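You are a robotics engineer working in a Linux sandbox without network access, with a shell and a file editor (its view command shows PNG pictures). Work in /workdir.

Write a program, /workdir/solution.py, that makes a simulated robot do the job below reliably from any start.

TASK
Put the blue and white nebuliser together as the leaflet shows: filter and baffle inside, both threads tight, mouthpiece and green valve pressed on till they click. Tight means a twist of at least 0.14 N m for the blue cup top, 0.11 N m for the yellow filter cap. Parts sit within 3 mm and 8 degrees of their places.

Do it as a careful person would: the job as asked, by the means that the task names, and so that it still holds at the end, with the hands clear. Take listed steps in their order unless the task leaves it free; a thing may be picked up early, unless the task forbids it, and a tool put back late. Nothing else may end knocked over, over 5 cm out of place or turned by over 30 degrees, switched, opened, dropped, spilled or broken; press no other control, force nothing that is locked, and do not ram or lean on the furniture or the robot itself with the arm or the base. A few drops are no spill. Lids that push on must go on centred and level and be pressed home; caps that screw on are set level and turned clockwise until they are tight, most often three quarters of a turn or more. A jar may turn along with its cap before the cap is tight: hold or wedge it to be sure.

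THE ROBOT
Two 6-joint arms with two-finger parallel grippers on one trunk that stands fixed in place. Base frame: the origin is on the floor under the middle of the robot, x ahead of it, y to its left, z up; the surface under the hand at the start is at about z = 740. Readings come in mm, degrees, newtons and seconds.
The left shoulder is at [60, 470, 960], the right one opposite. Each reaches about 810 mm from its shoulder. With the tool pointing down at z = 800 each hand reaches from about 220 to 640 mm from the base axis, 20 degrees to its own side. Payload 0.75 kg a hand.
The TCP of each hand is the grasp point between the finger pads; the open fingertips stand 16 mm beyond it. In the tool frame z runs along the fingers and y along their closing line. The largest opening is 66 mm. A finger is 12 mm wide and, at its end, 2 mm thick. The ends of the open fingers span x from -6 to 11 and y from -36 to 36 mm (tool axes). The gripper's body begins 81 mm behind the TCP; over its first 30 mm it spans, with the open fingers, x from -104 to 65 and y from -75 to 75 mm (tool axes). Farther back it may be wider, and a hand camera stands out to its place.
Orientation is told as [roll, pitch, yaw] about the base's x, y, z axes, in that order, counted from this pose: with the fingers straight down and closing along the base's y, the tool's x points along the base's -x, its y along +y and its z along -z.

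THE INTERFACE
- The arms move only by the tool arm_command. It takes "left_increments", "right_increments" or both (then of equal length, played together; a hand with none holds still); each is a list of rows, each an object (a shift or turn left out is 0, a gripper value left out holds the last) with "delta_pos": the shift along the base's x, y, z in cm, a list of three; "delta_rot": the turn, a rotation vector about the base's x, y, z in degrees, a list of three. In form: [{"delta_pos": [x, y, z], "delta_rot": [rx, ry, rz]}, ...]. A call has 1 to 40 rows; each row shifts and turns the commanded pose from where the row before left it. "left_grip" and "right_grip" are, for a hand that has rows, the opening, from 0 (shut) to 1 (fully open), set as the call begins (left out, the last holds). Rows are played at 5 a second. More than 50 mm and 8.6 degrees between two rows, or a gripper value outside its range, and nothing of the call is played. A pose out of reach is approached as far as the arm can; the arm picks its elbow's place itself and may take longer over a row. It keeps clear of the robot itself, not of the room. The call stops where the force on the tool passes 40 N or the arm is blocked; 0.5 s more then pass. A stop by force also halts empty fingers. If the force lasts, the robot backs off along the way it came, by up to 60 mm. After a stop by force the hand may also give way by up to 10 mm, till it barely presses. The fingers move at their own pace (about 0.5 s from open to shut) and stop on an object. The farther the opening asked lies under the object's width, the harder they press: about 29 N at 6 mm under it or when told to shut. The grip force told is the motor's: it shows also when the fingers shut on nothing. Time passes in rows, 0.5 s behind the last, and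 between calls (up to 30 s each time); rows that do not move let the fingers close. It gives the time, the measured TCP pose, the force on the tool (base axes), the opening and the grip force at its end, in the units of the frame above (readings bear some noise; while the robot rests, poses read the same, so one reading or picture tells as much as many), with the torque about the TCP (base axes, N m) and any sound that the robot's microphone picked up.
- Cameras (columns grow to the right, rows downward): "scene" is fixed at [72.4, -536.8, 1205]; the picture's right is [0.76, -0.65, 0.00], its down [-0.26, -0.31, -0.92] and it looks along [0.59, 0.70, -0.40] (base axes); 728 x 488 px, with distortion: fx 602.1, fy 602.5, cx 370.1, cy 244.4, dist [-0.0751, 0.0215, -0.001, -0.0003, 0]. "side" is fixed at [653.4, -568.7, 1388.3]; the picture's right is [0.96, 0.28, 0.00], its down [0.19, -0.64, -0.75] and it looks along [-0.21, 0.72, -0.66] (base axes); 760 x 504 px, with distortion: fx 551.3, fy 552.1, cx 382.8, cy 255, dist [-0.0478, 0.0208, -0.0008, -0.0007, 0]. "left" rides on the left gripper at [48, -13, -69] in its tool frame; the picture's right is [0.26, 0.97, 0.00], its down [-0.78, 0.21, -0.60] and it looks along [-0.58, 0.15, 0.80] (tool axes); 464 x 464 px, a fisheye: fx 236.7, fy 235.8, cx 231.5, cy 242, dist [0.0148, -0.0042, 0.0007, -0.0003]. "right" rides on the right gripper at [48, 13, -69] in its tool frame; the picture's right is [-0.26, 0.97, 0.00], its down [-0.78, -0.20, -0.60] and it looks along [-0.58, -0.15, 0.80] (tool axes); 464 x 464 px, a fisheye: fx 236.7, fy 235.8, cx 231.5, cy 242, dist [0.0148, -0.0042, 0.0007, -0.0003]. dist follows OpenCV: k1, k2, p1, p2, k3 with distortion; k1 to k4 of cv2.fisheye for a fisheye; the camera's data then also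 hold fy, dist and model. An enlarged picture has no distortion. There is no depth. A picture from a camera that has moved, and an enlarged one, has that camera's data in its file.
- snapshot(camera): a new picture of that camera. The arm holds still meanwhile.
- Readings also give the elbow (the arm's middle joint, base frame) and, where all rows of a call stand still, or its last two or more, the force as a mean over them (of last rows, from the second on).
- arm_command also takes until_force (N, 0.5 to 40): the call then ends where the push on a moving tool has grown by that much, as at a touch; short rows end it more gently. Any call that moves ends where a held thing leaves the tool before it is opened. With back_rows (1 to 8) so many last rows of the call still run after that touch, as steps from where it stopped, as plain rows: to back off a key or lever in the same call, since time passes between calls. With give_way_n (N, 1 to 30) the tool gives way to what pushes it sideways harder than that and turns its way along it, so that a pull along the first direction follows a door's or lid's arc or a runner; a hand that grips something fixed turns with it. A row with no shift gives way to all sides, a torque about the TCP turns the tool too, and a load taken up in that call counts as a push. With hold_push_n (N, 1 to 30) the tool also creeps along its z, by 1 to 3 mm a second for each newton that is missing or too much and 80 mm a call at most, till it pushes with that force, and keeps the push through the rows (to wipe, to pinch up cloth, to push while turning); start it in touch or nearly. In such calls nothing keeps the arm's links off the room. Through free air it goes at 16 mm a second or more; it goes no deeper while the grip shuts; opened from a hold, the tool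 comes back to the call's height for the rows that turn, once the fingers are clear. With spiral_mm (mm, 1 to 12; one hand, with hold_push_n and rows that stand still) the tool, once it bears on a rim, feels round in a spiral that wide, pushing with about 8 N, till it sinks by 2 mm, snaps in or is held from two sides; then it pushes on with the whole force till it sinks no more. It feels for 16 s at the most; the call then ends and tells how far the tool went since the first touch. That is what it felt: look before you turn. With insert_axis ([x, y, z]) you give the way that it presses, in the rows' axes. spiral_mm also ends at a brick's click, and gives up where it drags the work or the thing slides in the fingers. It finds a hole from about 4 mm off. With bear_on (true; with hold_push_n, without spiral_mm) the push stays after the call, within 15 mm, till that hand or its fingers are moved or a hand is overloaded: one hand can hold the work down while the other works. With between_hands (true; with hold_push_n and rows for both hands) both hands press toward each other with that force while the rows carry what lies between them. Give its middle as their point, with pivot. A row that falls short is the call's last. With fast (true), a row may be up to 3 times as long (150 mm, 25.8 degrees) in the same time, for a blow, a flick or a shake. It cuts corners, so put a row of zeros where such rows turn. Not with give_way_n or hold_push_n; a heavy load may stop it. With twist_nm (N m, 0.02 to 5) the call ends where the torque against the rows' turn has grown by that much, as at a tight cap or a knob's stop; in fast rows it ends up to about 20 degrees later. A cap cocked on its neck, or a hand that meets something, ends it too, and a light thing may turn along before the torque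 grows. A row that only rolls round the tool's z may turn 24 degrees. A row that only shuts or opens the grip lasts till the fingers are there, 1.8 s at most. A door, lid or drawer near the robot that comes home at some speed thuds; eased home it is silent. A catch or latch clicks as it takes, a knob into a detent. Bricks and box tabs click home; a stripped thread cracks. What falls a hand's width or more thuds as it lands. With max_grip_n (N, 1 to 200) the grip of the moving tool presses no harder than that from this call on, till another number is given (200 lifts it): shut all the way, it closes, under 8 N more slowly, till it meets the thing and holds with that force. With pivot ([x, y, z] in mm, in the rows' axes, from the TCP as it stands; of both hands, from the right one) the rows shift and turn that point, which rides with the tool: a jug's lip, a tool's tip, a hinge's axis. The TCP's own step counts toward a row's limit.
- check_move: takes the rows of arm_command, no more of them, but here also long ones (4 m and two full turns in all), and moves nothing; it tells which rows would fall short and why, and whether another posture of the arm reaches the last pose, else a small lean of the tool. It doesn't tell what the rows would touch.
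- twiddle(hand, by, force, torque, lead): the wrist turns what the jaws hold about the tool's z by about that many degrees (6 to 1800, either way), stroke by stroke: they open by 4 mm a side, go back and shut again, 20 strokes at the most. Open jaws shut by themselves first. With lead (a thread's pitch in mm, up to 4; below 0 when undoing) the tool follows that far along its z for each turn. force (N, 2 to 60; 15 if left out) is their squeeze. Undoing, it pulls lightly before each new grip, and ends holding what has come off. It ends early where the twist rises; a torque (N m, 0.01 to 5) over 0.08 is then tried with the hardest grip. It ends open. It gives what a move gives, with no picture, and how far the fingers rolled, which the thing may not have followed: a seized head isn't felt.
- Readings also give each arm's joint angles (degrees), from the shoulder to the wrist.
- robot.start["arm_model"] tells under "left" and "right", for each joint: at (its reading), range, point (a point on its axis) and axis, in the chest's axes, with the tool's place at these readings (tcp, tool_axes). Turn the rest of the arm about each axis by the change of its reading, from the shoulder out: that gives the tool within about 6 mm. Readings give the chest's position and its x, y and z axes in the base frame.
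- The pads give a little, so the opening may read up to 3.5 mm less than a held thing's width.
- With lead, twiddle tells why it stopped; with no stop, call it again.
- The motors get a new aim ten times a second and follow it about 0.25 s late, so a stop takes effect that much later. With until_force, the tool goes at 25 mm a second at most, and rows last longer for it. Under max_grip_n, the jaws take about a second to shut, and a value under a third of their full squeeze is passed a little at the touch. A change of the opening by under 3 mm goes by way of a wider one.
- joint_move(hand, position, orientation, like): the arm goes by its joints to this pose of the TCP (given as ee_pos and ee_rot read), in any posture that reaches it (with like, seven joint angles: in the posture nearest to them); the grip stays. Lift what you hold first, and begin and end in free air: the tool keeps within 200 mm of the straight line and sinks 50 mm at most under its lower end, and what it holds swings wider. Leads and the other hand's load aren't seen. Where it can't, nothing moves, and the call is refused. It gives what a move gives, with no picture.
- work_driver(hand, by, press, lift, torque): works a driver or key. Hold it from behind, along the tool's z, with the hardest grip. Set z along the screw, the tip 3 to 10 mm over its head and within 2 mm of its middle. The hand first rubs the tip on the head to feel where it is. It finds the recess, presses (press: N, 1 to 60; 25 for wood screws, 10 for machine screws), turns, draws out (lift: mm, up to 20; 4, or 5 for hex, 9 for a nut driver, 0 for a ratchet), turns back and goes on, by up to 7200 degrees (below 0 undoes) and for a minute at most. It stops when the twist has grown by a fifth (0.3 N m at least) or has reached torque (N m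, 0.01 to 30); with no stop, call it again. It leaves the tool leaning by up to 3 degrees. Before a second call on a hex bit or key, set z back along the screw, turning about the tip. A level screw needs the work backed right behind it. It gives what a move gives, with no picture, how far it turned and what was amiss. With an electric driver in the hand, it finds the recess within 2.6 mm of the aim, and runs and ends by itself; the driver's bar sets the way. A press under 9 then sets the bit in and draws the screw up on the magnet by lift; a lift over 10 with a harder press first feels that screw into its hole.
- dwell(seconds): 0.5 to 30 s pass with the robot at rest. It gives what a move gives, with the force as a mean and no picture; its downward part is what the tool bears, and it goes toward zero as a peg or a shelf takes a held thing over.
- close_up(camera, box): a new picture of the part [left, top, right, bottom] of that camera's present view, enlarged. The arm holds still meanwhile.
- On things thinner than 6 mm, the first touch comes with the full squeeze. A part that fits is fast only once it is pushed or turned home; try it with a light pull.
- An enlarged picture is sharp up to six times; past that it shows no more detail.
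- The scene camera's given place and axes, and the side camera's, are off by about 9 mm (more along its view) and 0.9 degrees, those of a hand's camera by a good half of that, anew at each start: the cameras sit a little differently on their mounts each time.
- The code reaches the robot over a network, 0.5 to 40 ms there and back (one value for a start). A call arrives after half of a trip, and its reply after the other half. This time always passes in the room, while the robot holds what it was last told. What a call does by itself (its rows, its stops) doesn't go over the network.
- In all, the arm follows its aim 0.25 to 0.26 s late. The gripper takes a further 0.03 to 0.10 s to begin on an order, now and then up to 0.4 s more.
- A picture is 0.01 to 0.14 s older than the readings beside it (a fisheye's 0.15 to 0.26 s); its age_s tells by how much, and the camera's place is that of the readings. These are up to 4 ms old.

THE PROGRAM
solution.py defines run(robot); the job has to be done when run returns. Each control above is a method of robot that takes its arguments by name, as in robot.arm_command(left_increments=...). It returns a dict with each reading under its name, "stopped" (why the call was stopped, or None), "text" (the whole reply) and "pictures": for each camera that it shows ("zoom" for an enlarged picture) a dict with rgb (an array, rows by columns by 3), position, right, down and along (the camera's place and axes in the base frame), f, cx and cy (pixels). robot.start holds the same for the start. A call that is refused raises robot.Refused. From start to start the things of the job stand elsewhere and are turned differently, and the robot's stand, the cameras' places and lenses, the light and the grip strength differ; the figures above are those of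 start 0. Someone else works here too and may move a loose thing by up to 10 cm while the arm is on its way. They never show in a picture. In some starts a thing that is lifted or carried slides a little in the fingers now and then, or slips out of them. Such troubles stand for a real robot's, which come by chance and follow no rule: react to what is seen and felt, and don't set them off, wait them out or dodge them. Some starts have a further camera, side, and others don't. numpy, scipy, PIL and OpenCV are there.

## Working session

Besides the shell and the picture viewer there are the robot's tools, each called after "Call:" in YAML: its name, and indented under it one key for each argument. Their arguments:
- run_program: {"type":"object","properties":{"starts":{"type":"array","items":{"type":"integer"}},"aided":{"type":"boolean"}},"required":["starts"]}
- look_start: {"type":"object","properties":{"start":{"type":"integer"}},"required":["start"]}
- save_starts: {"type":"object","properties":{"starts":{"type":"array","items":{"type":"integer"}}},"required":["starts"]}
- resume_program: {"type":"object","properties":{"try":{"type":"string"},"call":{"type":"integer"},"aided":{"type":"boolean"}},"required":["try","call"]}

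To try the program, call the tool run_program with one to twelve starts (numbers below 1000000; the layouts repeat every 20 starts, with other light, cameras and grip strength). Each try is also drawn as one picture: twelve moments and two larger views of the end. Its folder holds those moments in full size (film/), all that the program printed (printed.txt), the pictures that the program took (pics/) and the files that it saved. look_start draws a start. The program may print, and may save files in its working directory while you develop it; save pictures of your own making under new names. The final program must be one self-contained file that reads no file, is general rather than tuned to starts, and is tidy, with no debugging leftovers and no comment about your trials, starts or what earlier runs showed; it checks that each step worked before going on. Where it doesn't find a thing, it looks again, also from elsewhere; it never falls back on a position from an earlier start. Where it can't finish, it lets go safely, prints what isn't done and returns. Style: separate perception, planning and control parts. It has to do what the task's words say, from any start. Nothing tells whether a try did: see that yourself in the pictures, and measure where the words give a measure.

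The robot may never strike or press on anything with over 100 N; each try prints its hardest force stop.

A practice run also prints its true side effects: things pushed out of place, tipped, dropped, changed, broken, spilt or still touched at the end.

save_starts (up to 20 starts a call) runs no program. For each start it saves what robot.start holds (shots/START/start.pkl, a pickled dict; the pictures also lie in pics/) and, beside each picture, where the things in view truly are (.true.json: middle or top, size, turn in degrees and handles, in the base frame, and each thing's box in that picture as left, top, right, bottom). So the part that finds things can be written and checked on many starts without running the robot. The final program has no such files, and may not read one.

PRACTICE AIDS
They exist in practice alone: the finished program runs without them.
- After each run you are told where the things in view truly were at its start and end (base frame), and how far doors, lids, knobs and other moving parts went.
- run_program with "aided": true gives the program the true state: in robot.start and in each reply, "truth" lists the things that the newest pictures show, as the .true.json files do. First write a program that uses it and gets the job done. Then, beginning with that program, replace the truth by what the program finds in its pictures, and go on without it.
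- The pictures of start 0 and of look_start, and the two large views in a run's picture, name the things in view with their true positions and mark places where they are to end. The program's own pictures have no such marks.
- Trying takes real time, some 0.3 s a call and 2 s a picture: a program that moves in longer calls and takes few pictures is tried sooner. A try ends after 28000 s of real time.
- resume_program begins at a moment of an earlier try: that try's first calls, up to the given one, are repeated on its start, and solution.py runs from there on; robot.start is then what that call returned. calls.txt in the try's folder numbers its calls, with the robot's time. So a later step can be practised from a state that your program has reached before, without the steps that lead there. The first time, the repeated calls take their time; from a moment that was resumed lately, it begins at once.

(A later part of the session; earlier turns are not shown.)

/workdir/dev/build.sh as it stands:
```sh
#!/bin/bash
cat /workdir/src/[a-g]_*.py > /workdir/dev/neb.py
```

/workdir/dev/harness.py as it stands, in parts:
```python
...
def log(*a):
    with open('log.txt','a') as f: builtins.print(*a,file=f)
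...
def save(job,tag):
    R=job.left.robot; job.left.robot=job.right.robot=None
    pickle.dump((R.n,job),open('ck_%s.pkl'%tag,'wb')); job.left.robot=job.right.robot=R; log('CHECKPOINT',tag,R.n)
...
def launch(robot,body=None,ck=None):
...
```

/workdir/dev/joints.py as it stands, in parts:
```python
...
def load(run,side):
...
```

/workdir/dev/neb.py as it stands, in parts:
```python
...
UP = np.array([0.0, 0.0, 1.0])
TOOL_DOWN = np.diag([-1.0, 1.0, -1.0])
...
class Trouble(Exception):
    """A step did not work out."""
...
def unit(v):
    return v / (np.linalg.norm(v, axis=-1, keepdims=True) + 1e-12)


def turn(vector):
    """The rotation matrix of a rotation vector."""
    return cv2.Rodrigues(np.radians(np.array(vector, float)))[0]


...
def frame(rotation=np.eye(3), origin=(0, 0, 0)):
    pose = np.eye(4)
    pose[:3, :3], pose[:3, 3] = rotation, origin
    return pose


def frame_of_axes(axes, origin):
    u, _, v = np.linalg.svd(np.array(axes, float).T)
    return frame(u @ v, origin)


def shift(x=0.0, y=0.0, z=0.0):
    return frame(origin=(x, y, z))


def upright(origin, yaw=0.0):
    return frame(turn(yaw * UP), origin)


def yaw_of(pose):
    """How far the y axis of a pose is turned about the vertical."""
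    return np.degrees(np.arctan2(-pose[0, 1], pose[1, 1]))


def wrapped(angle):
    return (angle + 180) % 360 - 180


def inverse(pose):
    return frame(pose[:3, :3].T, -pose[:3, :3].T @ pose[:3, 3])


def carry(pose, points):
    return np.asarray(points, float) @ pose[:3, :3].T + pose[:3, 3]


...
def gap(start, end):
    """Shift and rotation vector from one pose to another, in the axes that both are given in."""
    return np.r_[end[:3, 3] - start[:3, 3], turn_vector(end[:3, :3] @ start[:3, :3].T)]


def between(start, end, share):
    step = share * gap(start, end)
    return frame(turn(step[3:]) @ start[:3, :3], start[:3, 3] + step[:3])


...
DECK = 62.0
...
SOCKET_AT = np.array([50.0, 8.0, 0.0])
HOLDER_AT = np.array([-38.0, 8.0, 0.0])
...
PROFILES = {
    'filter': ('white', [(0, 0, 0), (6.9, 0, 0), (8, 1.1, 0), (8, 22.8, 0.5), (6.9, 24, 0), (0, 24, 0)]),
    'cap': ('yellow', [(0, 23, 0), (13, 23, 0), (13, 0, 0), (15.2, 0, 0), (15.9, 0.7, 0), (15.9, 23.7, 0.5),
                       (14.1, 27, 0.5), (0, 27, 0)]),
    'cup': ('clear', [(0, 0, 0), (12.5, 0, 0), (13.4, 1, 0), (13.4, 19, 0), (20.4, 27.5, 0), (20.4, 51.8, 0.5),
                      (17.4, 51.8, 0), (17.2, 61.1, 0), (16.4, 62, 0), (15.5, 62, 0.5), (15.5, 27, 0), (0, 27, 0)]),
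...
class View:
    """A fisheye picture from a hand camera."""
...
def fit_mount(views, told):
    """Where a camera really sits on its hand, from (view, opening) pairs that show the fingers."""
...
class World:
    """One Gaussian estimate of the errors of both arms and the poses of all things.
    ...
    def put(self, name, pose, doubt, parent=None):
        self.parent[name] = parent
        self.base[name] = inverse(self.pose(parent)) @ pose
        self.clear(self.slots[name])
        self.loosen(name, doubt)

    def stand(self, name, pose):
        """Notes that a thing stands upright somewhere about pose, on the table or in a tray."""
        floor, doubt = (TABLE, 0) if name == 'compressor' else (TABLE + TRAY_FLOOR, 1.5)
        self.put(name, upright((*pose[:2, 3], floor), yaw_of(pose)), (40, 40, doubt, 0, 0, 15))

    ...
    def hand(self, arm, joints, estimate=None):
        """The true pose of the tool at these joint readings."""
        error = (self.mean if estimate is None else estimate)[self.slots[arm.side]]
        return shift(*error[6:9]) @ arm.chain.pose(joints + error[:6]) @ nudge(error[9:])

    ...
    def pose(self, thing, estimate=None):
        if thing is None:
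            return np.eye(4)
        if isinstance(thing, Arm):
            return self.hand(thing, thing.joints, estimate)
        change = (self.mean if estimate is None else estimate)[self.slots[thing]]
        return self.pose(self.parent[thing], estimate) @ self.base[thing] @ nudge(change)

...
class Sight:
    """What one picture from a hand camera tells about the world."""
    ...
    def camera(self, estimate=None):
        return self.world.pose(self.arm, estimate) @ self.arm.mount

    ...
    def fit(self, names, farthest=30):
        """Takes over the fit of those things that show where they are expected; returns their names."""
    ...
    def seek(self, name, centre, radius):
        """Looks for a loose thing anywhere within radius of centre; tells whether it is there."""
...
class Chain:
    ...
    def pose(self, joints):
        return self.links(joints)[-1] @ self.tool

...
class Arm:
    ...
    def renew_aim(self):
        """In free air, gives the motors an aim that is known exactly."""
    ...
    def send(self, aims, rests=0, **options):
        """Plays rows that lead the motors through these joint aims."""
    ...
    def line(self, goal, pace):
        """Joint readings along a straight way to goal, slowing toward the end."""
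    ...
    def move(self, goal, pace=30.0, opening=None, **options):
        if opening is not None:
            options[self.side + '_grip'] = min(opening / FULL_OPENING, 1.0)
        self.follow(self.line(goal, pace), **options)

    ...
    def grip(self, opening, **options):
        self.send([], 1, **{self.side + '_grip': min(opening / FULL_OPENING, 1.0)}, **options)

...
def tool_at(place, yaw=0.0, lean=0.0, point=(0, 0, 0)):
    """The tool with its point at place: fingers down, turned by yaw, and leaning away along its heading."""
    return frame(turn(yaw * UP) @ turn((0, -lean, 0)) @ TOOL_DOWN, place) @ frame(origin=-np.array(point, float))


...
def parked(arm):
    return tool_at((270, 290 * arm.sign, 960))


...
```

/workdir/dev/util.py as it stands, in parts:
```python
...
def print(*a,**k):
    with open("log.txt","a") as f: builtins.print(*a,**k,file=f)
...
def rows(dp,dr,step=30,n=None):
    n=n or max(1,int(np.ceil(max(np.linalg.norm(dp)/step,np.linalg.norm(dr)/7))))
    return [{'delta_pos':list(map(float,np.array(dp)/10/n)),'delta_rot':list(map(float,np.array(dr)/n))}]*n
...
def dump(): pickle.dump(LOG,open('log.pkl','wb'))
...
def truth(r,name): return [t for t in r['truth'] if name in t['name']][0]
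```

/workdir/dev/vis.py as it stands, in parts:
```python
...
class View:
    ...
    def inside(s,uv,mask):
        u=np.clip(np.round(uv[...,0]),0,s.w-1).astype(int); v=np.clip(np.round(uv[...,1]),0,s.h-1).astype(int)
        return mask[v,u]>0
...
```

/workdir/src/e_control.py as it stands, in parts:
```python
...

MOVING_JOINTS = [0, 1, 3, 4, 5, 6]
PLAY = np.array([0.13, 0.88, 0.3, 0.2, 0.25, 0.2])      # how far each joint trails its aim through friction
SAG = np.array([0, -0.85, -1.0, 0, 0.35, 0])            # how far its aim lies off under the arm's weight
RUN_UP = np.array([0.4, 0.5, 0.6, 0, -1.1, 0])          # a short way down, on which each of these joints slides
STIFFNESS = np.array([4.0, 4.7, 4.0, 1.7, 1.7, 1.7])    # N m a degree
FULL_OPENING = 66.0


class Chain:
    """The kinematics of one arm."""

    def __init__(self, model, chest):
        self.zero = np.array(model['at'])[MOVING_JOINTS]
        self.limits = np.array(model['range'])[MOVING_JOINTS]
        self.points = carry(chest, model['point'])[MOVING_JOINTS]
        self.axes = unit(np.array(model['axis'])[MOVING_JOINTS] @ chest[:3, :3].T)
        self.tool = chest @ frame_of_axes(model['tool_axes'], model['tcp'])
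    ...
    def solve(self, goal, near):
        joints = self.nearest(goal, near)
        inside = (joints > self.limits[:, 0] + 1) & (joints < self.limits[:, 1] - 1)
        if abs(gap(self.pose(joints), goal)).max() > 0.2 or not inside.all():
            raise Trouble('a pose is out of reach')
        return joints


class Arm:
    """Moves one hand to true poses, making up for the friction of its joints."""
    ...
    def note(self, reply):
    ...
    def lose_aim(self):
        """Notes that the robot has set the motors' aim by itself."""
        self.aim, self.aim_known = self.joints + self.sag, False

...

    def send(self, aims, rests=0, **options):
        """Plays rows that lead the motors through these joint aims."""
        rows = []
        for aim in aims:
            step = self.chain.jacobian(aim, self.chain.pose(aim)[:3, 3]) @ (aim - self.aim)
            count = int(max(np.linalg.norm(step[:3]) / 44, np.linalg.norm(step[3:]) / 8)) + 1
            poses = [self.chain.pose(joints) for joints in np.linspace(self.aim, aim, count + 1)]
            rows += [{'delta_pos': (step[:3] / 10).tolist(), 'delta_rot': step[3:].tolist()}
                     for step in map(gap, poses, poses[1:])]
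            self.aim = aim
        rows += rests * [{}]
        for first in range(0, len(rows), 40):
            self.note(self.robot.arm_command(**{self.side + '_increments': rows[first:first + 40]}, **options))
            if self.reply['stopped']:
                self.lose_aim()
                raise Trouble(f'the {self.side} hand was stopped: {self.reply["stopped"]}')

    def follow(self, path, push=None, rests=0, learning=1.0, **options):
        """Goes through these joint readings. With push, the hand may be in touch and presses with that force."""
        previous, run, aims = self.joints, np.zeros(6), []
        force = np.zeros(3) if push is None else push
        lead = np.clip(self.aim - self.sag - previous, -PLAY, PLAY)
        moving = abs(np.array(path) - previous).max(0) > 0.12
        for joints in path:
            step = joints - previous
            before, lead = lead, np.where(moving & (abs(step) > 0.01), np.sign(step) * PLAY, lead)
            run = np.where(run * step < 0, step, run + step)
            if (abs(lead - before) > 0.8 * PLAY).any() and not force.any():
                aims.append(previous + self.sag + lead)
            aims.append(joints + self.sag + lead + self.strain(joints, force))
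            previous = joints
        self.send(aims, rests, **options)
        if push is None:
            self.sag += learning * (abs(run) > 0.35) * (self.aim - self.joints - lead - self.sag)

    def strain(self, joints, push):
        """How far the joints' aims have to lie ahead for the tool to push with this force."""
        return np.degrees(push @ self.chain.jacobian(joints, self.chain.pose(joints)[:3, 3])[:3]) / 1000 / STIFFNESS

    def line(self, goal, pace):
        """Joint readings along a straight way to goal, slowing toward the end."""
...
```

View /workdir/start0/pics/000_scene.png

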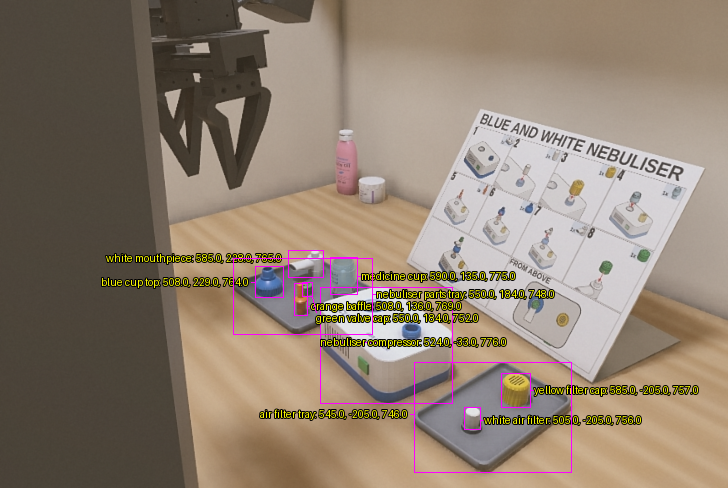

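View /workdir/start0/pics/000_side.png

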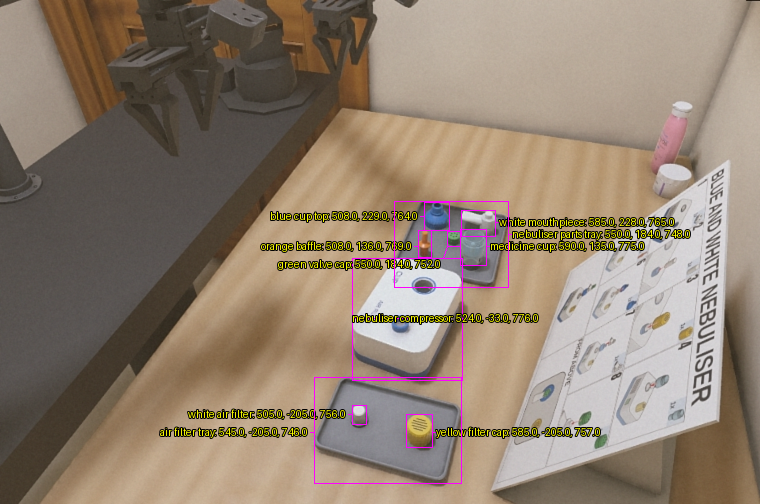

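```bash
cd /workdir && python3 - <<'EOF'
import pickle,numpy as np
np.set_printoptions(suppress=True,precision=2,linewidth=200)
for s in range(20):
    d=pickle.load(open(f'shots/{s}/start.pkl','rb'))
    print(s,{k:(np.round(v['position']).tolist(),np.round(v['along'],2).tolist()) for k,v in d['pictures'].items() if k in('scene','side')})
m=d['arm_model']['left']
for k in m: print(k,np.array(m[k]))
EOF
```

```text
0 {'scene': ([72.0, -537.0, 1205.0], [0.59, 0.7, -0.4]), 'side': ([653.0, -569.0, 1388.0], [-0.21, 0.72, -0.66])}
1 {'scene': ([248.0, 14.0, 1689.0], [0.29, 0.0, -0.96]), 'side': ([756.0, 390.0, 1580.0], [-0.33, -0.4, -0.86])}
2 {'scene': ([345.0, 75.0, 1687.0], [0.21, -0.07, -0.98]), 'side': ([634.0, -558.0, 1427.0], [-0.14, 0.7, -0.7])}
3 {'scene': ([267.0, 104.0, 1680.0], [0.33, -0.15, -0.93]), 'side': ([678.0, -494.0, 1506.0], [-0.24, 0.57, -0.78])}
4 {'scene': ([71.0, -550.0, 1236.0], [0.62, 0.65, -0.43]), 'side': ([154.0, 514.0, 1419.0], [0.5, -0.56, -0.66])}
5 {'scene': ([449.0, -44.0, 1738.0], [0.12, 0.02, -0.99]), 'side': ([-7.0, 480.0, 1861.0], [0.45, -0.4, -0.8])}
6 {'scene': ([616.0, 24.0, 1689.0], [-0.15, 0.01, -0.99]), 'side': ([-29.0, -462.0, 1757.0], [0.47, 0.46, -0.76])}
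7 {'scene': ([-58.0, -462.0, 1099.0], [0.72, 0.64, -0.29]), 'side': ([572.0, -517.0, 1463.0], [-0.1, 0.66, -0.75])}
8 {'scene': ([379.0, 162.0, 1671.0], [0.16, -0.12, -0.98]), 'side': ([686.0, -496.0, 1457.0], [-0.23, 0.64, -0.74])}
9 {'scene': ([-70.0, 466.0, 1105.0], [0.75, -0.62, -0.24]), 'side': ([368.0, -489.0, 1539.0], [0.22, 0.57, -0.79])}
10 {'scene': ([63.0, -522.0, 1203.0], [0.68, 0.61, -0.4]), 'side': ([337.0, 521.0, 1480.0], [0.27, -0.61, -0.75])}
11 {'scene': ([347.0, 139.0, 1683.0], [0.21, -0.09, -0.97]), 'side': ([229.0, -445.0, 1480.0], [0.44, 0.52, -0.73])}
12 {'scene': ([-56.0, 457.0, 1242.0], [0.7, -0.58, -0.42]), 'side': ([280.0, -558.0, 1425.0], [0.32, 0.68, -0.66])}
13 {'scene': ([53.0, -562.0, 1153.0], [0.64, 0.7, -0.32]), 'side': ([254.0, 487.0, 1492.0], [0.42, -0.51, -0.75])}
14 {'scene': ([317.0, -173.0, 1700.0], [0.28, 0.23, -0.93]), 'side': ([359.0, 486.0, 1552.0], [0.15, -0.57, -0.81])}
15 {'scene': ([28.0, 580.0, 1252.0], [0.64, -0.6, -0.48]), 'side': ([652.0, 492.0, 1567.0], [-0.18, -0.55, -0.82])}
16 {'scene': ([-155.0, 413.0, 1050.0], [0.82, -0.54, -0.2]), 'side': ([366.0, -222.0, 1690.0], [0.21, 0.19, -0.96])}
17 {'scene': ([326.0, 220.0, 1676.0], [0.21, -0.24, -0.95]), 'side': ([221.0, -523.0, 1431.0], [0.39, 0.64, -0.66])}
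18 {'scene': ([659.0, 56.0, 1690.0], [-0.2, -0.03, -0.98]), 'side': ([182.0, -532.0, 1330.0], [0.41, 0.71, -0.58])}
19 {'scene': ([247.0, -44.0, 1722.0], [0.32, 0.03, -0.95]), 'side': ([644.0, -563.0, 1532.0], [-0.19, 0.59, -0.79])}
at [50.7   9.69  0.   83.14 -0.02 88.08 50.44]
range [[-175.  175.]
 [-104.   70.]
 [   0.    0.]
 [   2.  178.]
 [-175.  175.]
 [-105.  126.]
 [-175.  175.]]
point [[ 60.  470.  -48. ]
 [ 60.  470.    0. ]
 [ 60.  470.    0. ]
 [129.2 385.5 285.7]
 [255.7 230.9 275.8]
 [318.9 153.6 270.9]
 [317.9 154.9 166.2]]
axis [[ 0.    0.   -1.  ]
 [ 0.77  0.63  0.  ]
 [ 0.    0.    0.  ]
 [ 0.77  0.63  0.  ]
 [-0.63  0.77  0.05]
 [ 0.77  0.63  0.  ]
 [ 0.01 -0.01  1.  ]]
slides [False False False False False False False]
tcp [317.1 156.1  71.2]
tool_axes [[-1.    0.    0.01]
 [ 0.    1.    0.01]
 [-0.01  0.01 -1.  ]]
```

```bash
cd /workdir && cat > solution.py <<'EOF'
import sys; sys.path.insert(0,'/workdir/dev')
from harness import *
def body(j):
    L,Rr=j.left,j.right; R=L.robot
    L.renew_aim(); Rr.renew_aim(); L.move(parked(L))
    for k,yaw in enumerate((50,-40,140)):
        Rr.move(tool_at((360,-190,900),yaw),opening=50); Rr.send([],1)
        p=R.snapshot(camera='scene')['pictures']['scene']; pickle.dump((p,Rr.pose),open('g%d.pkl'%k,'wb'))
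    Rr.move(tool_at((335,10,957),0),opening=50)
    L.move(tool_at((335,220,926),-90,70),opening=55)
    log(L.joints,Rr.joints)
    for ry in (0,90,180,-90):
      Rr.move(tool_at((335,10,957),ry if ry!=180 else 150))
      for lean in (60,70,80,90):
        a=L.chain.pose(L.aim); rows=[]
        for d in (200,150,100,80,60,50,40,30,20,10,0,-10,-20,-30):
            b=tool_at((335,10+d,926),-90,lean); g=gap(a,b); a=b
            rows.append({'delta_pos':(g[:3]/10).tolist(),'delta_rot':g[3:].tolist()})
        log(ry,lean,R.check_move(left_increments=rows)['text'][:600])
def run(robot): launch(robot,body)
EOF
```

```text
(no output)
```

Call:
run_program:
  starts: [0]
  aided: true

```text
start 0: the program ran to its end; ended at 13 s after 9 calls; force stops 0; side effects: none; picture: runs/024_start0/film.png
truly, at the start (base frame, mm): nebuliser compressor middle [524.0, -33.0, 776.0], turned -98.0 degrees; white air filter middle [505.0, -205.0, 756.0], turned -90.0 degrees; medicine cup middle [590.0, 135.0, 775.0], turned -90.0 degrees; orange baffle middle [508.0, 136.0, 769.0], turned -90.0 degrees; yellow filter cap middle [585.0, -205.0, 757.0], turned -90.0 degrees; blue cup top middle [508.0, 229.0, 764.0], turned -90.0 degrees; white mouthpiece middle [585.0, 228.0, 765.0], turned -90.0 degrees; green valve cap middle [550.0, 184.0, 752.0], turned -90.0 degrees; nebuliser parts tray middle [550.0, 184.0, 748.0], turned -90.0 degrees; air filter tray middle [545.0, -205.0, 746.0], turned -90.0 degrees
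truly, at the end (base frame, mm): nebuliser compressor middle [524.0, -33.0, 776.0], turned -98.0 degrees; white air filter middle [505.0, -205.0, 756.0], turned -90.0 degrees; medicine cup middle [590.0, 135.0, 775.0], turned -90.0 degrees; orange baffle middle [508.0, 136.0, 769.0], turned -90.0 degrees; yellow filter cap middle [585.0, -205.0, 757.0], turned -90.0 degrees; blue cup top middle [508.0, 229.0, 764.0], turned -90.0 degrees; white mouthpiece middle [585.0, 228.0, 765.0], turned -90.0 degrees; green valve cap middle [550.0, 184.0, 752.0], turned -90.0 degrees; air filter tray middle [545.0, -205.0, 746.0], turned -90.0 degrees; nebuliser parts tray middle [550.0, 184.0, 748.0], turned -90.0 degrees
  File "/workdir/dev/neb.py", line 836, in line
    path.append(self.world.joints(self, between(start, goal, share), path[-1]))
                ~~~~~~~~~~~~~~~~~^^^^^^^^^^^^^^^^^^^^^^^^^^^^^^^^^^^^^^^^^^^^^
  File "/workdir/dev/neb.py", line 580, in joints
    return arm.chain.solve(shift(*-error[6:9]) @ pose @ inverse(nudge(error[9:])), near + error[:6]) - error[:6]
           ~~~~~~~~~~~~~~~^^^^^^^^^^^^^^^^^^^^^^^^^^^^^^^^^^^^^^^^^^^^^^^^^^^^^^^^^^^^^^^^^^^^^^^^^^
  File "/workdir/dev/neb.py", line 741, in solve
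    raise Trouble('a pose is out of reach')
neb.Trouble: a pose is out of reach
```

```bash
cd /workdir && sed -i 's/enumerate((50,-40,140))/enumerate((-40,50,140))/' solution.py && cat runs/024_start0/log.txt | cut -c1-150 | head -12
```

```text
  #1 0.8 l joint_move [361.2, 209.8, 1043.7] [0.6, 0.7, -0.2] F [-1.0, 1.6, -1.8] T [-0.05, -0.04, -0.01] w 65.9 0.1 {'hand': 'left', 'position': [362
  #2 1.5 r joint_move [270.1, -99.7, 1077.4] [-0.5, 0.6, 0.3] F [-1.0, -2.4, -2.0] T [0.09, -0.11, 0.04] w 65.9 0.0 {'hand': 'right', 'position': [270
  #3 3.9 l 9 [271.4, 288.9, 967.1] [-0.8, -0.9, 0.0] F [2.3, -2.3, -0.4] T [0.04, 0.11, 0.0] w 65.9 0.0  
  #4 7.2 r 14 [361.6, -187.5, 901.2] [0.2, 0.0, 50.2] F [0.6, 0.1, 1.2] T [-0.1, 0.06, 0.0] w 50.0 0.0 {'right_grip': 0.76} 
  #5 8.0 r 1 [361.5, -187.6, 900.8] [0.2, 0.1, 50.2] F [-0.1, -0.4, 0.8] T [-0.04, 0.05, -0.01] w 50.0 0.1  
  #7 12.4 r 19 [360.8, -190.4, 903.0] [0.7, -0.2, -40.2] F [1.4, 1.2, -1.5] T [-0.03, -0.02, 0.01] w 50.0 0.1 {'right_grip': 0.76} 
  #8 13.1 r 1 [360.7, -190.5, 903.0] [0.7, -0.2, -40.2] F [2.1, 2.7, -0.3] T [0.02, -0.06, 0.03] w 50.0 0.0  
Traceback (most recent call last):
  File "/workdir/dev/harness.py", line 64, in launch
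    body(job) if body else job.run()
    ~~~~^^^^^
  File "solution.py", line 7, in body
```

Call:
run_program:
  starts: [0]
  aided: true

```text
start 0: the program ran to its end; ended at 38 s after 29 calls; force stops 0; side effects: none; picture: runs/025_start0/film.png
truly, at the start (base frame, mm): nebuliser compressor middle [524.0, -33.0, 776.0], turned -98.0 degrees; white air filter middle [505.0, -205.0, 756.0], turned -90.0 degrees; medicine cup middle [590.0, 135.0, 775.0], turned -90.0 degrees; orange baffle middle [508.0, 136.0, 769.0], turned -90.0 degrees; yellow filter cap middle [585.0, -205.0, 757.0], turned -90.0 degrees; blue cup top middle [508.0, 229.0, 764.0], turned -90.0 degrees; white mouthpiece middle [585.0, 228.0, 765.0], turned -90.0 degrees; green valve cap middle [550.0, 184.0, 752.0], turned -90.0 degrees; nebuliser parts tray middle [550.0, 184.0, 748.0], turned -90.0 degrees; air filter tray middle [545.0, -205.0, 746.0], turned -90.0 degrees
truly, at the end (base frame, mm): nebuliser compressor middle [524.0, -33.0, 776.0], turned -98.0 degrees; white air filter middle [505.0, -205.0, 756.0], turned -90.0 degrees; medicine cup middle [590.0, 135.0, 775.0], turned -90.0 degrees; orange baffle middle [508.0, 136.0, 769.0], turned -90.0 degrees; yellow filter cap middle [585.0, -205.0, 757.0], turned -90.0 degrees; blue cup top middle [508.0, 229.0, 764.0], turned -90.0 degrees; white mouthpiece middle [585.0, 228.0, 765.0], turned -90.0 degrees; green valve cap middle [550.0, 184.0, 752.0], turned -90.0 degrees; nebuliser parts tray middle [550.0, 184.0, 748.0], turned -90.0 degrees; air filter tray middle [545.0, -205.0, 746.0], turned -90.0 degrees
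  File "/workdir/dev/neb.py", line 836, in line
    path.append(self.world.joints(self, between(start, goal, share), path[-1]))
                ~~~~~~~~~~~~~~~~~^^^^^^^^^^^^^^^^^^^^^^^^^^^^^^^^^^^^^^^^^^^^^
  File "/workdir/dev/neb.py", line 580, in joints
    return arm.chain.solve(shift(*-error[6:9]) @ pose @ inverse(nudge(error[9:])), near + error[:6]) - error[:6]
           ~~~~~~~~~~~~~~~^^^^^^^^^^^^^^^^^^^^^^^^^^^^^^^^^^^^^^^^^^^^^^^^^^^^^^^^^^^^^^^^^^^^^^^^^^
  File "/workdir/dev/neb.py", line 741, in solve
    raise Trouble('a pose is out of reach')
neb.Trouble: a pose is out of reach
```

```bash
cd /workdir && cut -c1-400 runs/025_start0/log.txt | tail -40; cat > dev/gview.py <<'EOF'
import sys,pickle; sys.path.insert(0,'/workdir/dev')
from neb import *
ims=[]
for k in range(3):
    p,pose=pickle.load(open(f'{sys.argv[1]}/g{k}.pkl','rb'))
    cam=frame_of_axes([p[a] for a in('right','down','along')],p['position'])
    im=cv2.resize(cv2.convertScaleAbs(p['rgb'],alpha=1.6),None,fx=2,fy=2,interpolation=cv2.INTER_CUBIC)
    def pr(x):
        c=carry(inverse(cam)@pose,x); uv,_=cv2.projectPoints(c[None],np.zeros(3),np.zeros(3),np.array([[p['f'],0,p['cx']],[0,p['fy'],p['cy']],[0,0,1]]),np.array(p['dist'],float)); return tuple(int(2*v) for v in uv.ravel())
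    for z in (0,-40,-81,-111,-150,-200):
        if k==1: cv2.line(im,pr([0,-75,z]),pr([0,75,z]),(255,0,0),1)
        else: cv2.line(im,pr([-104,0,z]),pr([65,0,z]),(255,0,0),1)
    cv2.circle(im,pr([48,13,-69]),4,(0,255,0),-1)
    c=pr([0,0,-80]); ims.append(im[max(c[1]-300,0):max(c[1]-300,0)+560,c[0]-260:c[0]+260])
cv2.imwrite('/workdir/pics/grip.png',np.hstack(ims)[...,::-1])
EOF
python3 dev/gview.py runs/025_start0
```

```text
  #10 16.8 r 18 [358.2, -191.4, 895.1] [0.8, -0.1, 140.2] F [-1.4, -0.8, -0.2] T [0.02, -0.03, 0.04] w 50.0 0.0 {'right_grip': 0.76} 
  #11 17.6 r 1 [358.2, -191.4, 895.1] [0.8, -0.1, 140.2] F [-1.4, -1.3, 0.0] T [0.07, -0.08, -0.01] w 50.0 0.1  
  #13 23.6 r 27 [334.7, 8.5, 953.5] [-0.7, 0.4, -0.2] F [-4.4, -6.2, -1.9] T [0.06, -0.02, 0.04] w 50.0 0.0 {'right_grip': 0.76} 
  #14 29.2 l 25 [333.1, 220.5, 918.9] [-2.6, -69.5, -87.8] F [-2.6, -0.2, 0.8] T [0.09, -0.04, 0.03] w 55.1 0.0 {'left_grip': 0.83} 
[  12.8   11.8  135.5   88.6   66.3 -143.8] [60.2 45.5 39.6  0.  95.7 60.3]
  #15 30.3 r 3 [334.5, 11.5, 957.5] [0.1, -0.2, 0.2] F [0.7, 2.1, -0.3] T [-0.03, 0.06, 0.0] w 50.0 0.1  
0 60 every row is in reach
0 70 every row is in reach
0 80 every row is in reach
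0 90 every row is in reach
  #20 34.3 r 17 [334.7, 10.9, 959.6] [-0.3, -0.4, 90.0] F [1.2, 1.0, 0.4] T [0.06, -0.07, 0.01] w 50.0 0.0  
90 60 every row is in reach
90 70 every row is in reach
90 80 every row is in reach
90 90 every row is in reach
  #25 37.5 r 13 [334.3, 10.5, 956.6] [-0.1, 0.1, 150.1] F [0.0, -1.6, -0.9] T [0.04, 0.02, 0.0] w 50.0 0.0  
180 60 every row is in reach
180 70 every row is in reach
180 80 every row is in reach
180 90 every row is in reach
Traceback (most recent call last):
  File "/workdir/dev/harness.py", line 64, in launch
    body(job) if body else job.run()
    ~~~~^^^^^
  File "solution.py", line 13, in body
    Rr.move(tool_at((335,10,957),ry if ry!=180 else 150))
    ~~~~~~~^^^^^^^^^^^^^^^^^^^^^^^^^^^^^^^^^^^^^^^^^^^^^^
  File "/workdir/dev/neb.py", line 842, in move
    self.follow(self.line(goal, pace), **options)
                ~~~~~~~~~^^^^^^^^^^^^
  File "/workdir/dev/neb.py", line 836, in line
    path.append(self.world.joints(self, between(start, goal, share), path[-1]))
                ~~~~~~~~~~~~~~~~~^^^^^^^^^^^^^^^^^^^^^^^^^^^^^^^^^^^^^^^^^^^^^
  File "/workdir/dev/neb.py", line 580, in joints
    return arm.chain.solve(shift(*-error[6:9]) @ pose @ inverse(nudge(error[9:])), near + error[:6]) - error[:6]
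           ~~~~~~~~~~~~~~~^^^^^^^^^^^^^^^^^^^^^^^^^^^^^^^^^^^^^^^^^^^^^^^^^^^^^^^^^^^^^^^^^^^^^^^^^^
  File "/workdir/dev/neb.py", line 741, in solve
    raise Trouble('a pose is out of reach')
neb.Trouble: a pose is out of reach
```

View /workdir/pics/grip.png

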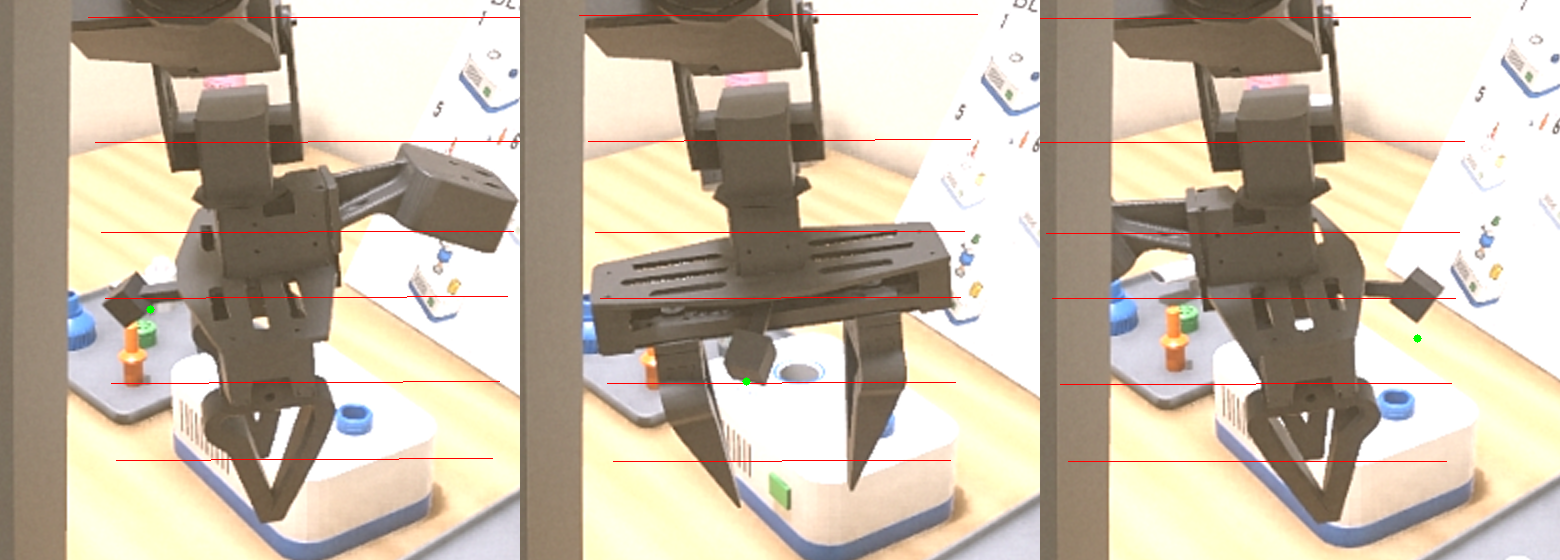

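```bash
cd /workdir
python3 - <<'EOF'
import re
p='/workdir/src/e_control.py'; s=open(p).read()
s=s.replace('''        inside = (joints > self.limits[:, 0] + 1) & (joints < self.limits[:, 1] - 1)
        if abs(gap(self.pose(joints), goal)).max() > 0.2 or not inside.all():''','''        inside = (joints > self.limits[:, 0] + 1) & (joints < self.limits[:, 1] - 1)
        if abs(gap(self.pose(joints), goal)).max() > 0.2 or not inside[:ROLL].all():''')
s=s.replace('''MOVING_JOINTS = [0, 1, 3, 4, 5, 6]
''','''MOVING_JOINTS = [0, 1, 3, 4, 5, 6]
ROLL = 5                                                # the one among them that rolls the tool
''')
a=s.index('    def send(self'); 
s=s[:a]+'''    def send(self, aims, rests=0, **options):
        """Plays rows that lead the motors through these joint aims."""
        rows = []
        for aim in aims:
            step = self.chain.jacobian(aim, self.chain.pose(aim)[:3, 3]) @ (aim - self.aim)
            count = int(max(np.linalg.norm(step[:3]) / 44, np.linalg.norm(step[3:]) / 8)) + 1
            poses = [self.chain.pose(joints) for joints in np.linspace(self.aim, aim, count + 1)]
            rows += [{'delta_pos': (step[:3] / 10).tolist(), 'delta_rot': step[3:].tolist()}
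                     for step in map(gap, poses, poses[1:])]
            self.aim = aim
        rows += rests * [{}]
        for first in range(0, len(rows), 40):
            self.note(self.robot.arm_command(**{self.side + '_increments': rows[first:first + 40]}, **options))
            if self.reply['stopped']:
                self.lose_aim()
                raise Stopped(f'the {self.side} hand was stopped: {self.reply["stopped"]}')

    def aims(self, path):
        """The aims that draw the joints through these readings in spite of their friction."""
        previous, aims = self.joints, []
        lead = np.clip(self.aim - self.sag - previous, -PLAY, PLAY)
        moving = abs(np.array(path) - previous).max(0) > 0.12
        for joints in path:
            step = joints - previous
            before, lead = lead, np.where(moving & (abs(step) > 0.01), np.sign(step) * PLAY, lead)
            if (abs(lead - before) > 0.8 * PLAY).any():
                aims.append(previous + self.sag + lead)
            aims.append(joints + self.sag + lead)
            previous = joints
        return aims

    def follow(self, path, learning=1.0, **options):
        """Goes through these joint readings; joints that slid at the end tell how far they sag."""
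        run = np.zeros(6)
        for step in np.diff([self.joints, *path], axis=0):
            run = np.where(run * step < 0, step, run + step)
        self.send(self.aims(path), **options)
        self.sag += learning * (abs(run) > 0.35) * (path[-1] - self.joints)

    def strain(self, push):
        """How far the joints' aims have to lie ahead for the tool to push with this force."""
        return np.degrees(push @ self.chain.jacobian(self.joints, self.pose[:3, 3])[:3]) / 1000 / STIFFNESS

    def line(self, goal, pace):
        """Joint readings along a straight way to goal, slowing toward the end."""
        start = self.pose
        step = gap(start, goal)
        length = max(np.linalg.norm(step[:3]), np.linalg.norm(step[3:]) * pace / 6.5)
        strides = [min(2.0, pace)]
        while sum(strides) < length:
            strides.append(min(2.2 * strides[-1], pace))
        shares, path = np.cumsum(strides[::-1]) / sum(strides), [self.joints]
        for share in shares:
            path.append(self.world.joints(self, between(start, goal, share), path[-1]))
        path = np.array(path[1:])
        path[:, ROLL] += shares * (wrapped(path[-1, ROLL]) - path[-1, ROLL])
        path[:, ROLL] = np.clip(path[:, ROLL], *self.chain.limits[ROLL] * 0.995)
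        return path

    def move(self, goal, pace=30.0, opening=None, **options):
        if opening is not None:
            options[self.side + '_grip'] = min(opening / FULL_OPENING, 1.0)
        self.follow(self.line(goal, pace), **options)

    def rise(self, height, pace=12.0, **options):
        self.move(shift(z=height) @ self.pose, pace, **options)

    def settle(self, goal, point, tolerance=0.5, tries=8):
        """Brings a point of the tool to where it is at the pose goal.

        The joints stick and slip on small steps, so every try backs off and takes the same short run-up.
        """
        place, used = carry(goal, point), RUN_UP != 0
        for _ in range(tries):
            pose = self.pose
            here = carry(pose, point)
            jacobian = self.chain.jacobian(self.joints, here)
            wanted = self.joints.copy()
            wanted[used] += np.linalg.solve(np.vstack([jacobian[:3], jacobian[3:, 4] @ jacobian[3:]])[:, used],
                                            np.r_[place - here, jacobian[3:, 4] @ gap(pose, goal)[3:]])
            self.follow([wanted - share * RUN_UP for share in (1, 0.65, 0.3, 0.08, 0)], learning=0.6)
            miss = place - carry(self.pose, point)
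            log('         settle miss', miss, 'turn', gap(self.pose, goal)[3:])
            if np.linalg.norm(miss * (1, 1, 0.5)) < tolerance:
                break

    def sink(self, depth):
        """Goes straight down in short steps, till it has gone that far or is held up."""
        start = self.pose
        path = self.line(shift(z=-depth) @ start, 2.0)
        aims = self.aims(path)
        for done in [*range(2, len(path) - 1, 2), len(path)]:
            left = len(path) - done
            self.send(aims[:len(aims) - left])
            aims = aims[len(aims) - left:]
            lag = self.pose[2, 3] - self.world.hand(self, path[done - 1])[2, 3]
            log('         sink lag %.1f' % lag, gap(start, self.pose))
            if lag > 2.0 and self.force[2] > 4:
                break

    def press(self, start, force):
        """Presses straight down with this force, on the vertical through the pose start."""
        joints = self.world.joints(self, shift(z=self.pose[2, 3] - start[2, 3]) @ start, self.joints)
        aim = joints + self.sag + np.sign(RUN_UP) * PLAY * (0, 1, 1, 0, 1, 0) + self.strain(-force * UP)
        self.send(np.linspace(self.aim, aim, 4)[1:], 2)

    def relax(self):
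        """Takes all push off whatever the hand touches."""
        self.send([self.joints + self.sag])

    def wring(self, angle, torque):
        """Turns what the fingers hold clockwise, by that angle at most; tells whether the twist rose to torque."""
        step = -self.sign * 1.5 * np.eye(6)[ROLL]
        try:
            self.send([self.aim + k * step for k in range(1, round(angle / 1.5) + 1)], twist_nm=torque)
        except Stopped:
            return True
        return False

    def twiddle(self, angle, torque):
        """Screws on what the fingers hold; tells whether the twist rose to torque."""
        self.note(self.robot.twiddle(hand=self.side, by=angle, lead=PITCH, torque=torque))
        self.lose_aim()
        return 'rose to the torque' in self.reply['text']

    def grip(self, opening, **options):
        self.send([], 1, **{self.side + '_grip': min(opening / FULL_OPENING, 1.0)}, **options)

    def view(self):
        self.send([], 1)
        return View(self.robot.snapshot(camera=self.side)['pictures'][self.side])


'''
s=s.replace("FULL_OPENING = 66.0\n","FULL_OPENING = 66.0\nPITCH = 2.0\n")
s=s.replace('''class Chain:''','''class Stopped(Trouble):
    """The robot ended a move early."""


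class Chain:''',1)
open(p,'w').write(s)
EOF
cat > src/f_plan.py <<'EOF'
# ======================================================================================================
# Planning
# ======================================================================================================

TIP = 15.5            # how far the fingertips stand beyond the TCP
HAND_LENGTH = 200.0   # from the wrist to the TCP
EASY_REACH = 578.0    # from the shoulder to the wrist
STATION = np.array([328.0, 6.0])   # a place for the cup's holder that both hands reach with their fingers down


class Part(NamedTuple):
    side: str         # the hand that fits it
    width: float      # between the fingers
    grip: float       # height of the fingertips over its foot
    onto: str         # what it is fitted to
    axis: np.ndarray  # where on that thing
    entry: float      # height of its foot there when it begins to go on
    rest: float       # when it has been set down
    seat: float       # and when it is home


PARTS = {
    'filter': Part('right', 16, 14, 'compressor', SOCKET_AT, 73, 62, 62),
    'cap': Part('right', 32, 8, 'compressor', SOCKET_AT, 86, 66.7, 62.3),
    'cup': Part('left', 41, 35, 'compressor', HOLDER_AT, 62, 46, 46),
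    'baffle': Part('left', 10, 39, 'cup', np.zeros(3), 62, 27.5, 27.5),
    'top': Part('left', 45, 4, 'cup', np.zeros(3), 77, 55.5, 52),
    'mouthpiece': Part('left', 26, 14, 'top', np.zeros(3), 40, 28, 28),
    'valve': Part('left', 22, 4, 'mouthpiece', np.zeros(3), 43, 34, 34),
}


def tallness(name):
    return max(z for _, z, _ in PROFILES[name][1])


def tool_at(place, yaw=0.0, lean=0.0, point=(0, 0, 0)):
    """The tool with its point at place: fingers down, turned by yaw, and leaning away along its heading."""
    return frame(turn(yaw * UP) @ turn((0, -lean, 0)) @ TOOL_DOWN, place) @ frame(origin=-np.array(point, float))


def heading(arm, place):
    way = place - arm.chain.points[1]
    return np.degrees(np.arctan2(way[1], way[0]))


def reaching(arm, place, point, yaw=None, spare=0.0):
    """The most upright pose in which the arm easily brings a point of its tool to place."""
    for lean in range(0, 70, 2):
        pose = tool_at(place, heading(arm, place) if yaw is None else yaw, lean, point)
        if np.linalg.norm(carry(pose, (0, 0, -HAND_LENGTH)) + spare * UP - arm.chain.points[1]) < EASY_REACH:
            return pose
    raise Trouble(f'the {arm.side} hand cannot reach {np.round(place)}')


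def parked(arm):
    return tool_at((270, 290 * arm.sign, 960))


def side_grasp(cup):
    """The left hand round the cup's body, from the left and with its camera up, so that the top is free."""
    return tool_at(carry(cup, 33 * UP), 90, -70, (4.5, 0, TIP - 6))


EOF
cat > src/g_job.py <<'EOF'
# ======================================================================================================
# The job
# ======================================================================================================

HELD = (1.2, 0.4, 0.8, 1.2, 1.2, 1.0)
MOUNTED = (0.6, 0.6, 1.5, 1.5, 1.5, 3.0)


class Job:
    def __init__(self, robot):
        self.world = World(('left', 'right'))
        self.left, self.right = (Arm(robot, side, self.world) for side in ('left', 'right'))

    def look(self, arm, *wanted, radius=120):
        """Takes a picture and updates the world; seeks the wanted things if they are not where they were."""
        world = self.world
        sight = Sight(world, arm, arm.view())
        seen = sight.fit(list(world.parent))
        for name in wanted:
            if name not in seen:
                known = name in world.parent
                centre = world.pose(name)[:3, 3] if known else carry(sight.camera(), (0, 0, 270))
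                if sight.seek(name, centre, radius if known else 260):
                    seen.append(name)
        return seen

    def calibrate(self, arm):
        arm.renew_aim()
        arm.move(parked(arm), opening=30)
        views = [(arm.view(), arm.opening)]
        arm.grip(FULL_OPENING)
        views.append((arm.view(), arm.opening))
        arm.mount, score = fit_mount(views, arm.mount)

    def fetch_compressor(self):
        arm, world = self.right, self.world
        arm.move(tool_at((390, -70, 920)))
        self.look(arm, 'compressor')
        point = (4, 0, TIP)
        for _ in range(4):
            if np.linalg.norm(carry(world.pose('compressor'), HOLDER_AT)[:2] - STATION) < 14:
                return
            for height in (70, 30):
                socket = carry(world.pose('compressor'), SOCKET_AT + (DECK + 4.5) * UP)
                arm.move(shift(z=height) @ reaching(arm, socket, point, spare=60), opening=50)
                self.look(arm, 'compressor')
            socket = carry(world.pose('compressor'), SOCKET_AT + (DECK + 4.5) * UP)
            arm.move(reaching(arm, socket, point, spare=60), 8)
            arm.grip(0)
            way = STATION - carry(world.pose('compressor'), HOLDER_AT)[:2]
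            swing = upright(socket, 0.07 * way[0]) @ frame(origin=-socket)
            way = STATION - carry(swing @ world.pose('compressor'), HOLDER_AT)[:2]
            way += 5 * unit(way)
            hold, start = inverse(arm.pose) @ swing @ world.pose('compressor'), arm.pose
            for step in ((0.6 * way[0], 0), way):
                arm.move(shift(*step) @ start, 12, learning=0)
            arm.relax()
            arm.grip(45)
            world.stand('compressor', arm.pose @ hold)
            arm.rise(40)
            arm.move(tool_at((305, -60, 890)), opening=66)
            self.look(arm, 'compressor')
        raise Trouble('the compressor does not come within reach')

    def grasp(self, arm, name, pose, point, clearances=(45, 8)):
        """Puts the open fingers round a part; pose gives the tool's pose for that."""
        part = PARTS[name]
        for clearance in clearances:
            arm.move(shift(z=tallness(name) + clearance - part.grip) @ pose(), opening=min(part.width + 22, 66))
            self.look(arm, name)
        arm.move(shift(z=7) @ pose(), 6)
        arm.settle(pose(), point, 0.8)

    def pick(self, name):
        world, part = self.world, PARTS[name]
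        arm = getattr(self, part.side)
        point = (1.5, 0, TIP)

        def grasp():
            pose = world.pose(name)
            yaw = wrapped(yaw_of(pose) + 90) if name == 'mouthpiece' else None
            return reaching(arm, carry(pose, part.grip * UP), point, yaw, 110 - part.grip)

        self.grasp(arm, name, grasp, point)
        hold = inverse(arm.pose) @ world.pose(name)
        arm.grip(0)
        hold[1, 3] = 0
        world.put(name, arm.pose @ hold, HELD, arm)
        arm.rise(25, 5)
        self.look(arm)

    def regrip(self, arm, name, yaw, clearances=(8,)):
        point = (0.8, 0, TIP)
        self.grasp(arm, name, lambda: tool_at(carry(self.world.pose(name), PARTS[name].grip * UP), yaw, 0, point),
                   point, clearances)

    def seat(self, name, height):
        """The pose of a part at this height over what it goes onto."""
        part = PARTS[name]
        return self.world.pose(part.onto) @ frame(origin=part.axis + height * UP)

    def hover(self, name):
        world, part = self.world, PARTS[name]
        arm = getattr(self, part.side)

        def goal(height):
            hold = inverse(arm.pose) @ world.pose(name)
            place = self.seat(name, height)[:3, 3]
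            if name == 'mouthpiece':
                yaw = yaw_of(world.pose('compressor'))
            else:
                yaw = -20 * arm.sign + yaw_of(world.pose(name)) - yaw_of(arm.pose)
            return upright(place, yaw) @ inverse(hold), hold[:3, 3]

        high = goal(part.entry + 25)[0]
        arm.move(shift(z=min(high[2, 3], 880) - arm.pose[2, 3]) @ between(arm.pose, high, 0.1))
        arm.move(shift(z=high[2, 3] - between(arm.pose, high, 0.4)[2, 3]) @ between(arm.pose, high, 0.4))
        arm.move(high)
        self.look(arm, 'compressor')
        arm.move(goal(part.entry + 8)[0], 6)
        self.look(arm, 'compressor')
        arm.settle(*goal(part.entry + 2.5))
        self.where(arm, name)

    def height(self, name):
        return (inverse(self.seat(name, 0)) @ self.world.pose(name))[2, 3]

    def set_down(self, name):
        part = PARTS[name]
        arm = getattr(self, part.side)
        self.hover(name)
        start = arm.pose
        arm.sink(self.height(name) - part.rest + 3)
        self.where(arm, name, 'sunk')
        return start

    def mount(self, name, height):
        pose, seat = self.world.pose(name), self.seat(name, height)
        self.world.put(name, seat @ upright((0, 0, 0), yaw_of(pose) - yaw_of(seat)), MOUNTED, PARTS[name].onto)

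    def release(self, name):
        part = PARTS[name]
        arm = getattr(self, part.side)
        arm.relax()
        self.mount(name, self.height(name))
        arm.grip(min(part.width + 16, FULL_OPENING))
        self.withdraw(arm, name)

    def withdraw(self, arm, name):
        arm.rise(tallness(name) - PARTS[name].grip + 25, 6)
        if not arm.aim_known:
            arm.renew_aim()
        self.look(arm)

    def screw_cap(self):
        arm = self.right
        self.regrip(arm, 'cap', 20)
        for _ in range(4):
            if arm.twiddle(900, 0.25):
                break
        self.mount('cap', PARTS['cap'].seat)
        self.withdraw(arm, 'cap')

    def screw_top(self):
        arm = self.left
        arm.relax()
        arm.twiddle(720, 0.25)
        self.mount('top', PARTS['top'].seat)
        self.withdraw(arm, 'top')

    def hold_cup(self):
        arm, world = self.left, self.world
        arm.move(shift(y=110, z=30) @ arm.pose)
        arm.move(shift(z=40) @ side_grasp(world.pose('cup')) @ shift(z=-130), opening=FULL_OPENING)
        for back in (80, 35):
            arm.move(side_grasp(world.pose('cup')) @ shift(z=-back), 15)
            self.look(arm)
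        arm.move(side_grasp(world.pose('cup')), 5)
        log('side miss', gap(arm.pose, side_grasp(world.pose('cup'))))
        self.look(arm)
        log('side miss', gap(arm.pose, side_grasp(world.pose('cup'))))
        arm.grip(0)

    def where(self, arm, name, tag=''):
        rel = inverse(self.seat(name, 0)) @ self.world.pose(name)
        t = arm.robot.truth.get(name)
        log('      ', tag, name, rel[:3, 3], 'tilt', np.degrees(rel[:2, 2]), t and (t['centre'], t['foot_top_z'], t['yaw'], t.get('tilt')))


def run(robot):
    Job(robot).run()
EOF
sh dev/build.sh; cat > solution.py <<'EOF'
import sys; sys.path.insert(0,'/workdir/dev')
from harness import *
def body(j):
    L,Rr=j.left,j.right
    j.calibrate(L); j.calibrate(Rr); j.fetch_compressor(); save(j,'fetched')
    Rr.move(tool_at((470,-190,890))); j.look(Rr,'filter','cap')
    for n in ('filter','cap'):
        j.pick(n); j.set_down(n); j.release(n); save(j,n)
    j.screw_cap(); Rr.move(parked(Rr)); save(j,'captight')
    L.move(tool_at((310,30,900))); j.look(L,'compressor')
    L.move(tool_at((470,190,900))); j.look(L,'cup','baffle','top','mouthpiece','valve')
    for n in ('cup','baffle'):
        j.pick(n); j.set_down(n); j.release(n); save(j,n)
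    j.pick('top'); j.set_down('top'); j.screw_top(); save(j,'top')
    j.hold_cup(); save(j,'held')
def run(robot): launch(robot,body)
EOF
```

```text
(no output)
```

Call:
run_program:
  starts: [7]
  aided: true

```text
start 7: the program ran to its end; ended at 470 s after 256 calls; force stops 0; side effects: none; picture: runs/026_start7/film.png
truly, at the start (base frame, mm): nebuliser compressor middle [531.0, -11.0, 776.0], turned -97.0 degrees; white air filter middle [505.0, -205.0, 756.0], turned -90.0 degrees; medicine cup middle [585.0, 147.0, 775.0], turned -90.0 degrees; orange baffle middle [503.0, 147.0, 769.0], turned -90.0 degrees; yellow filter cap middle [585.0, -205.0, 757.0], turned -90.0 degrees; blue cup top middle [503.0, 240.0, 764.0], turned -90.0 degrees; white mouthpiece middle [580.0, 240.0, 765.0], turned -90.0 degrees; green valve cap middle [545.0, 195.0, 752.0], turned -90.0 degrees; nebuliser parts tray middle [545.0, 195.0, 748.0], turned -90.0 degrees; air filter tray middle [545.0, -205.0, 746.0], turned -90.0 degrees
truly, at the end (base frame, mm): nebuliser compressor middle [293.0, -33.0, 776.0], turned -101.0 degrees; white air filter middle [292.0, -83.0, 814.0], turned -102.0 degrees; medicine cup middle [399.0, 124.0, 761.0], turned 51.0 degrees; orange baffle middle [429.0, 101.0, 760.0], turned 49.0 degrees; yellow filter cap middle [291.0, -84.0, 816.0], turned -95.0 degrees; blue cup top middle [435.0, 97.0, 763.0], turned 61.0 degrees; white mouthpiece middle [581.0, 239.0, 765.0], turned -90.0 degrees; green valve cap middle [546.0, 194.0, 752.0], turned -90.0 degrees; nebuliser parts tray middle [546.0, 194.0, 748.0], turned -90.0 degrees; air filter tray middle [545.0, -205.0, 746.0], turned -90.0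 degrees
```

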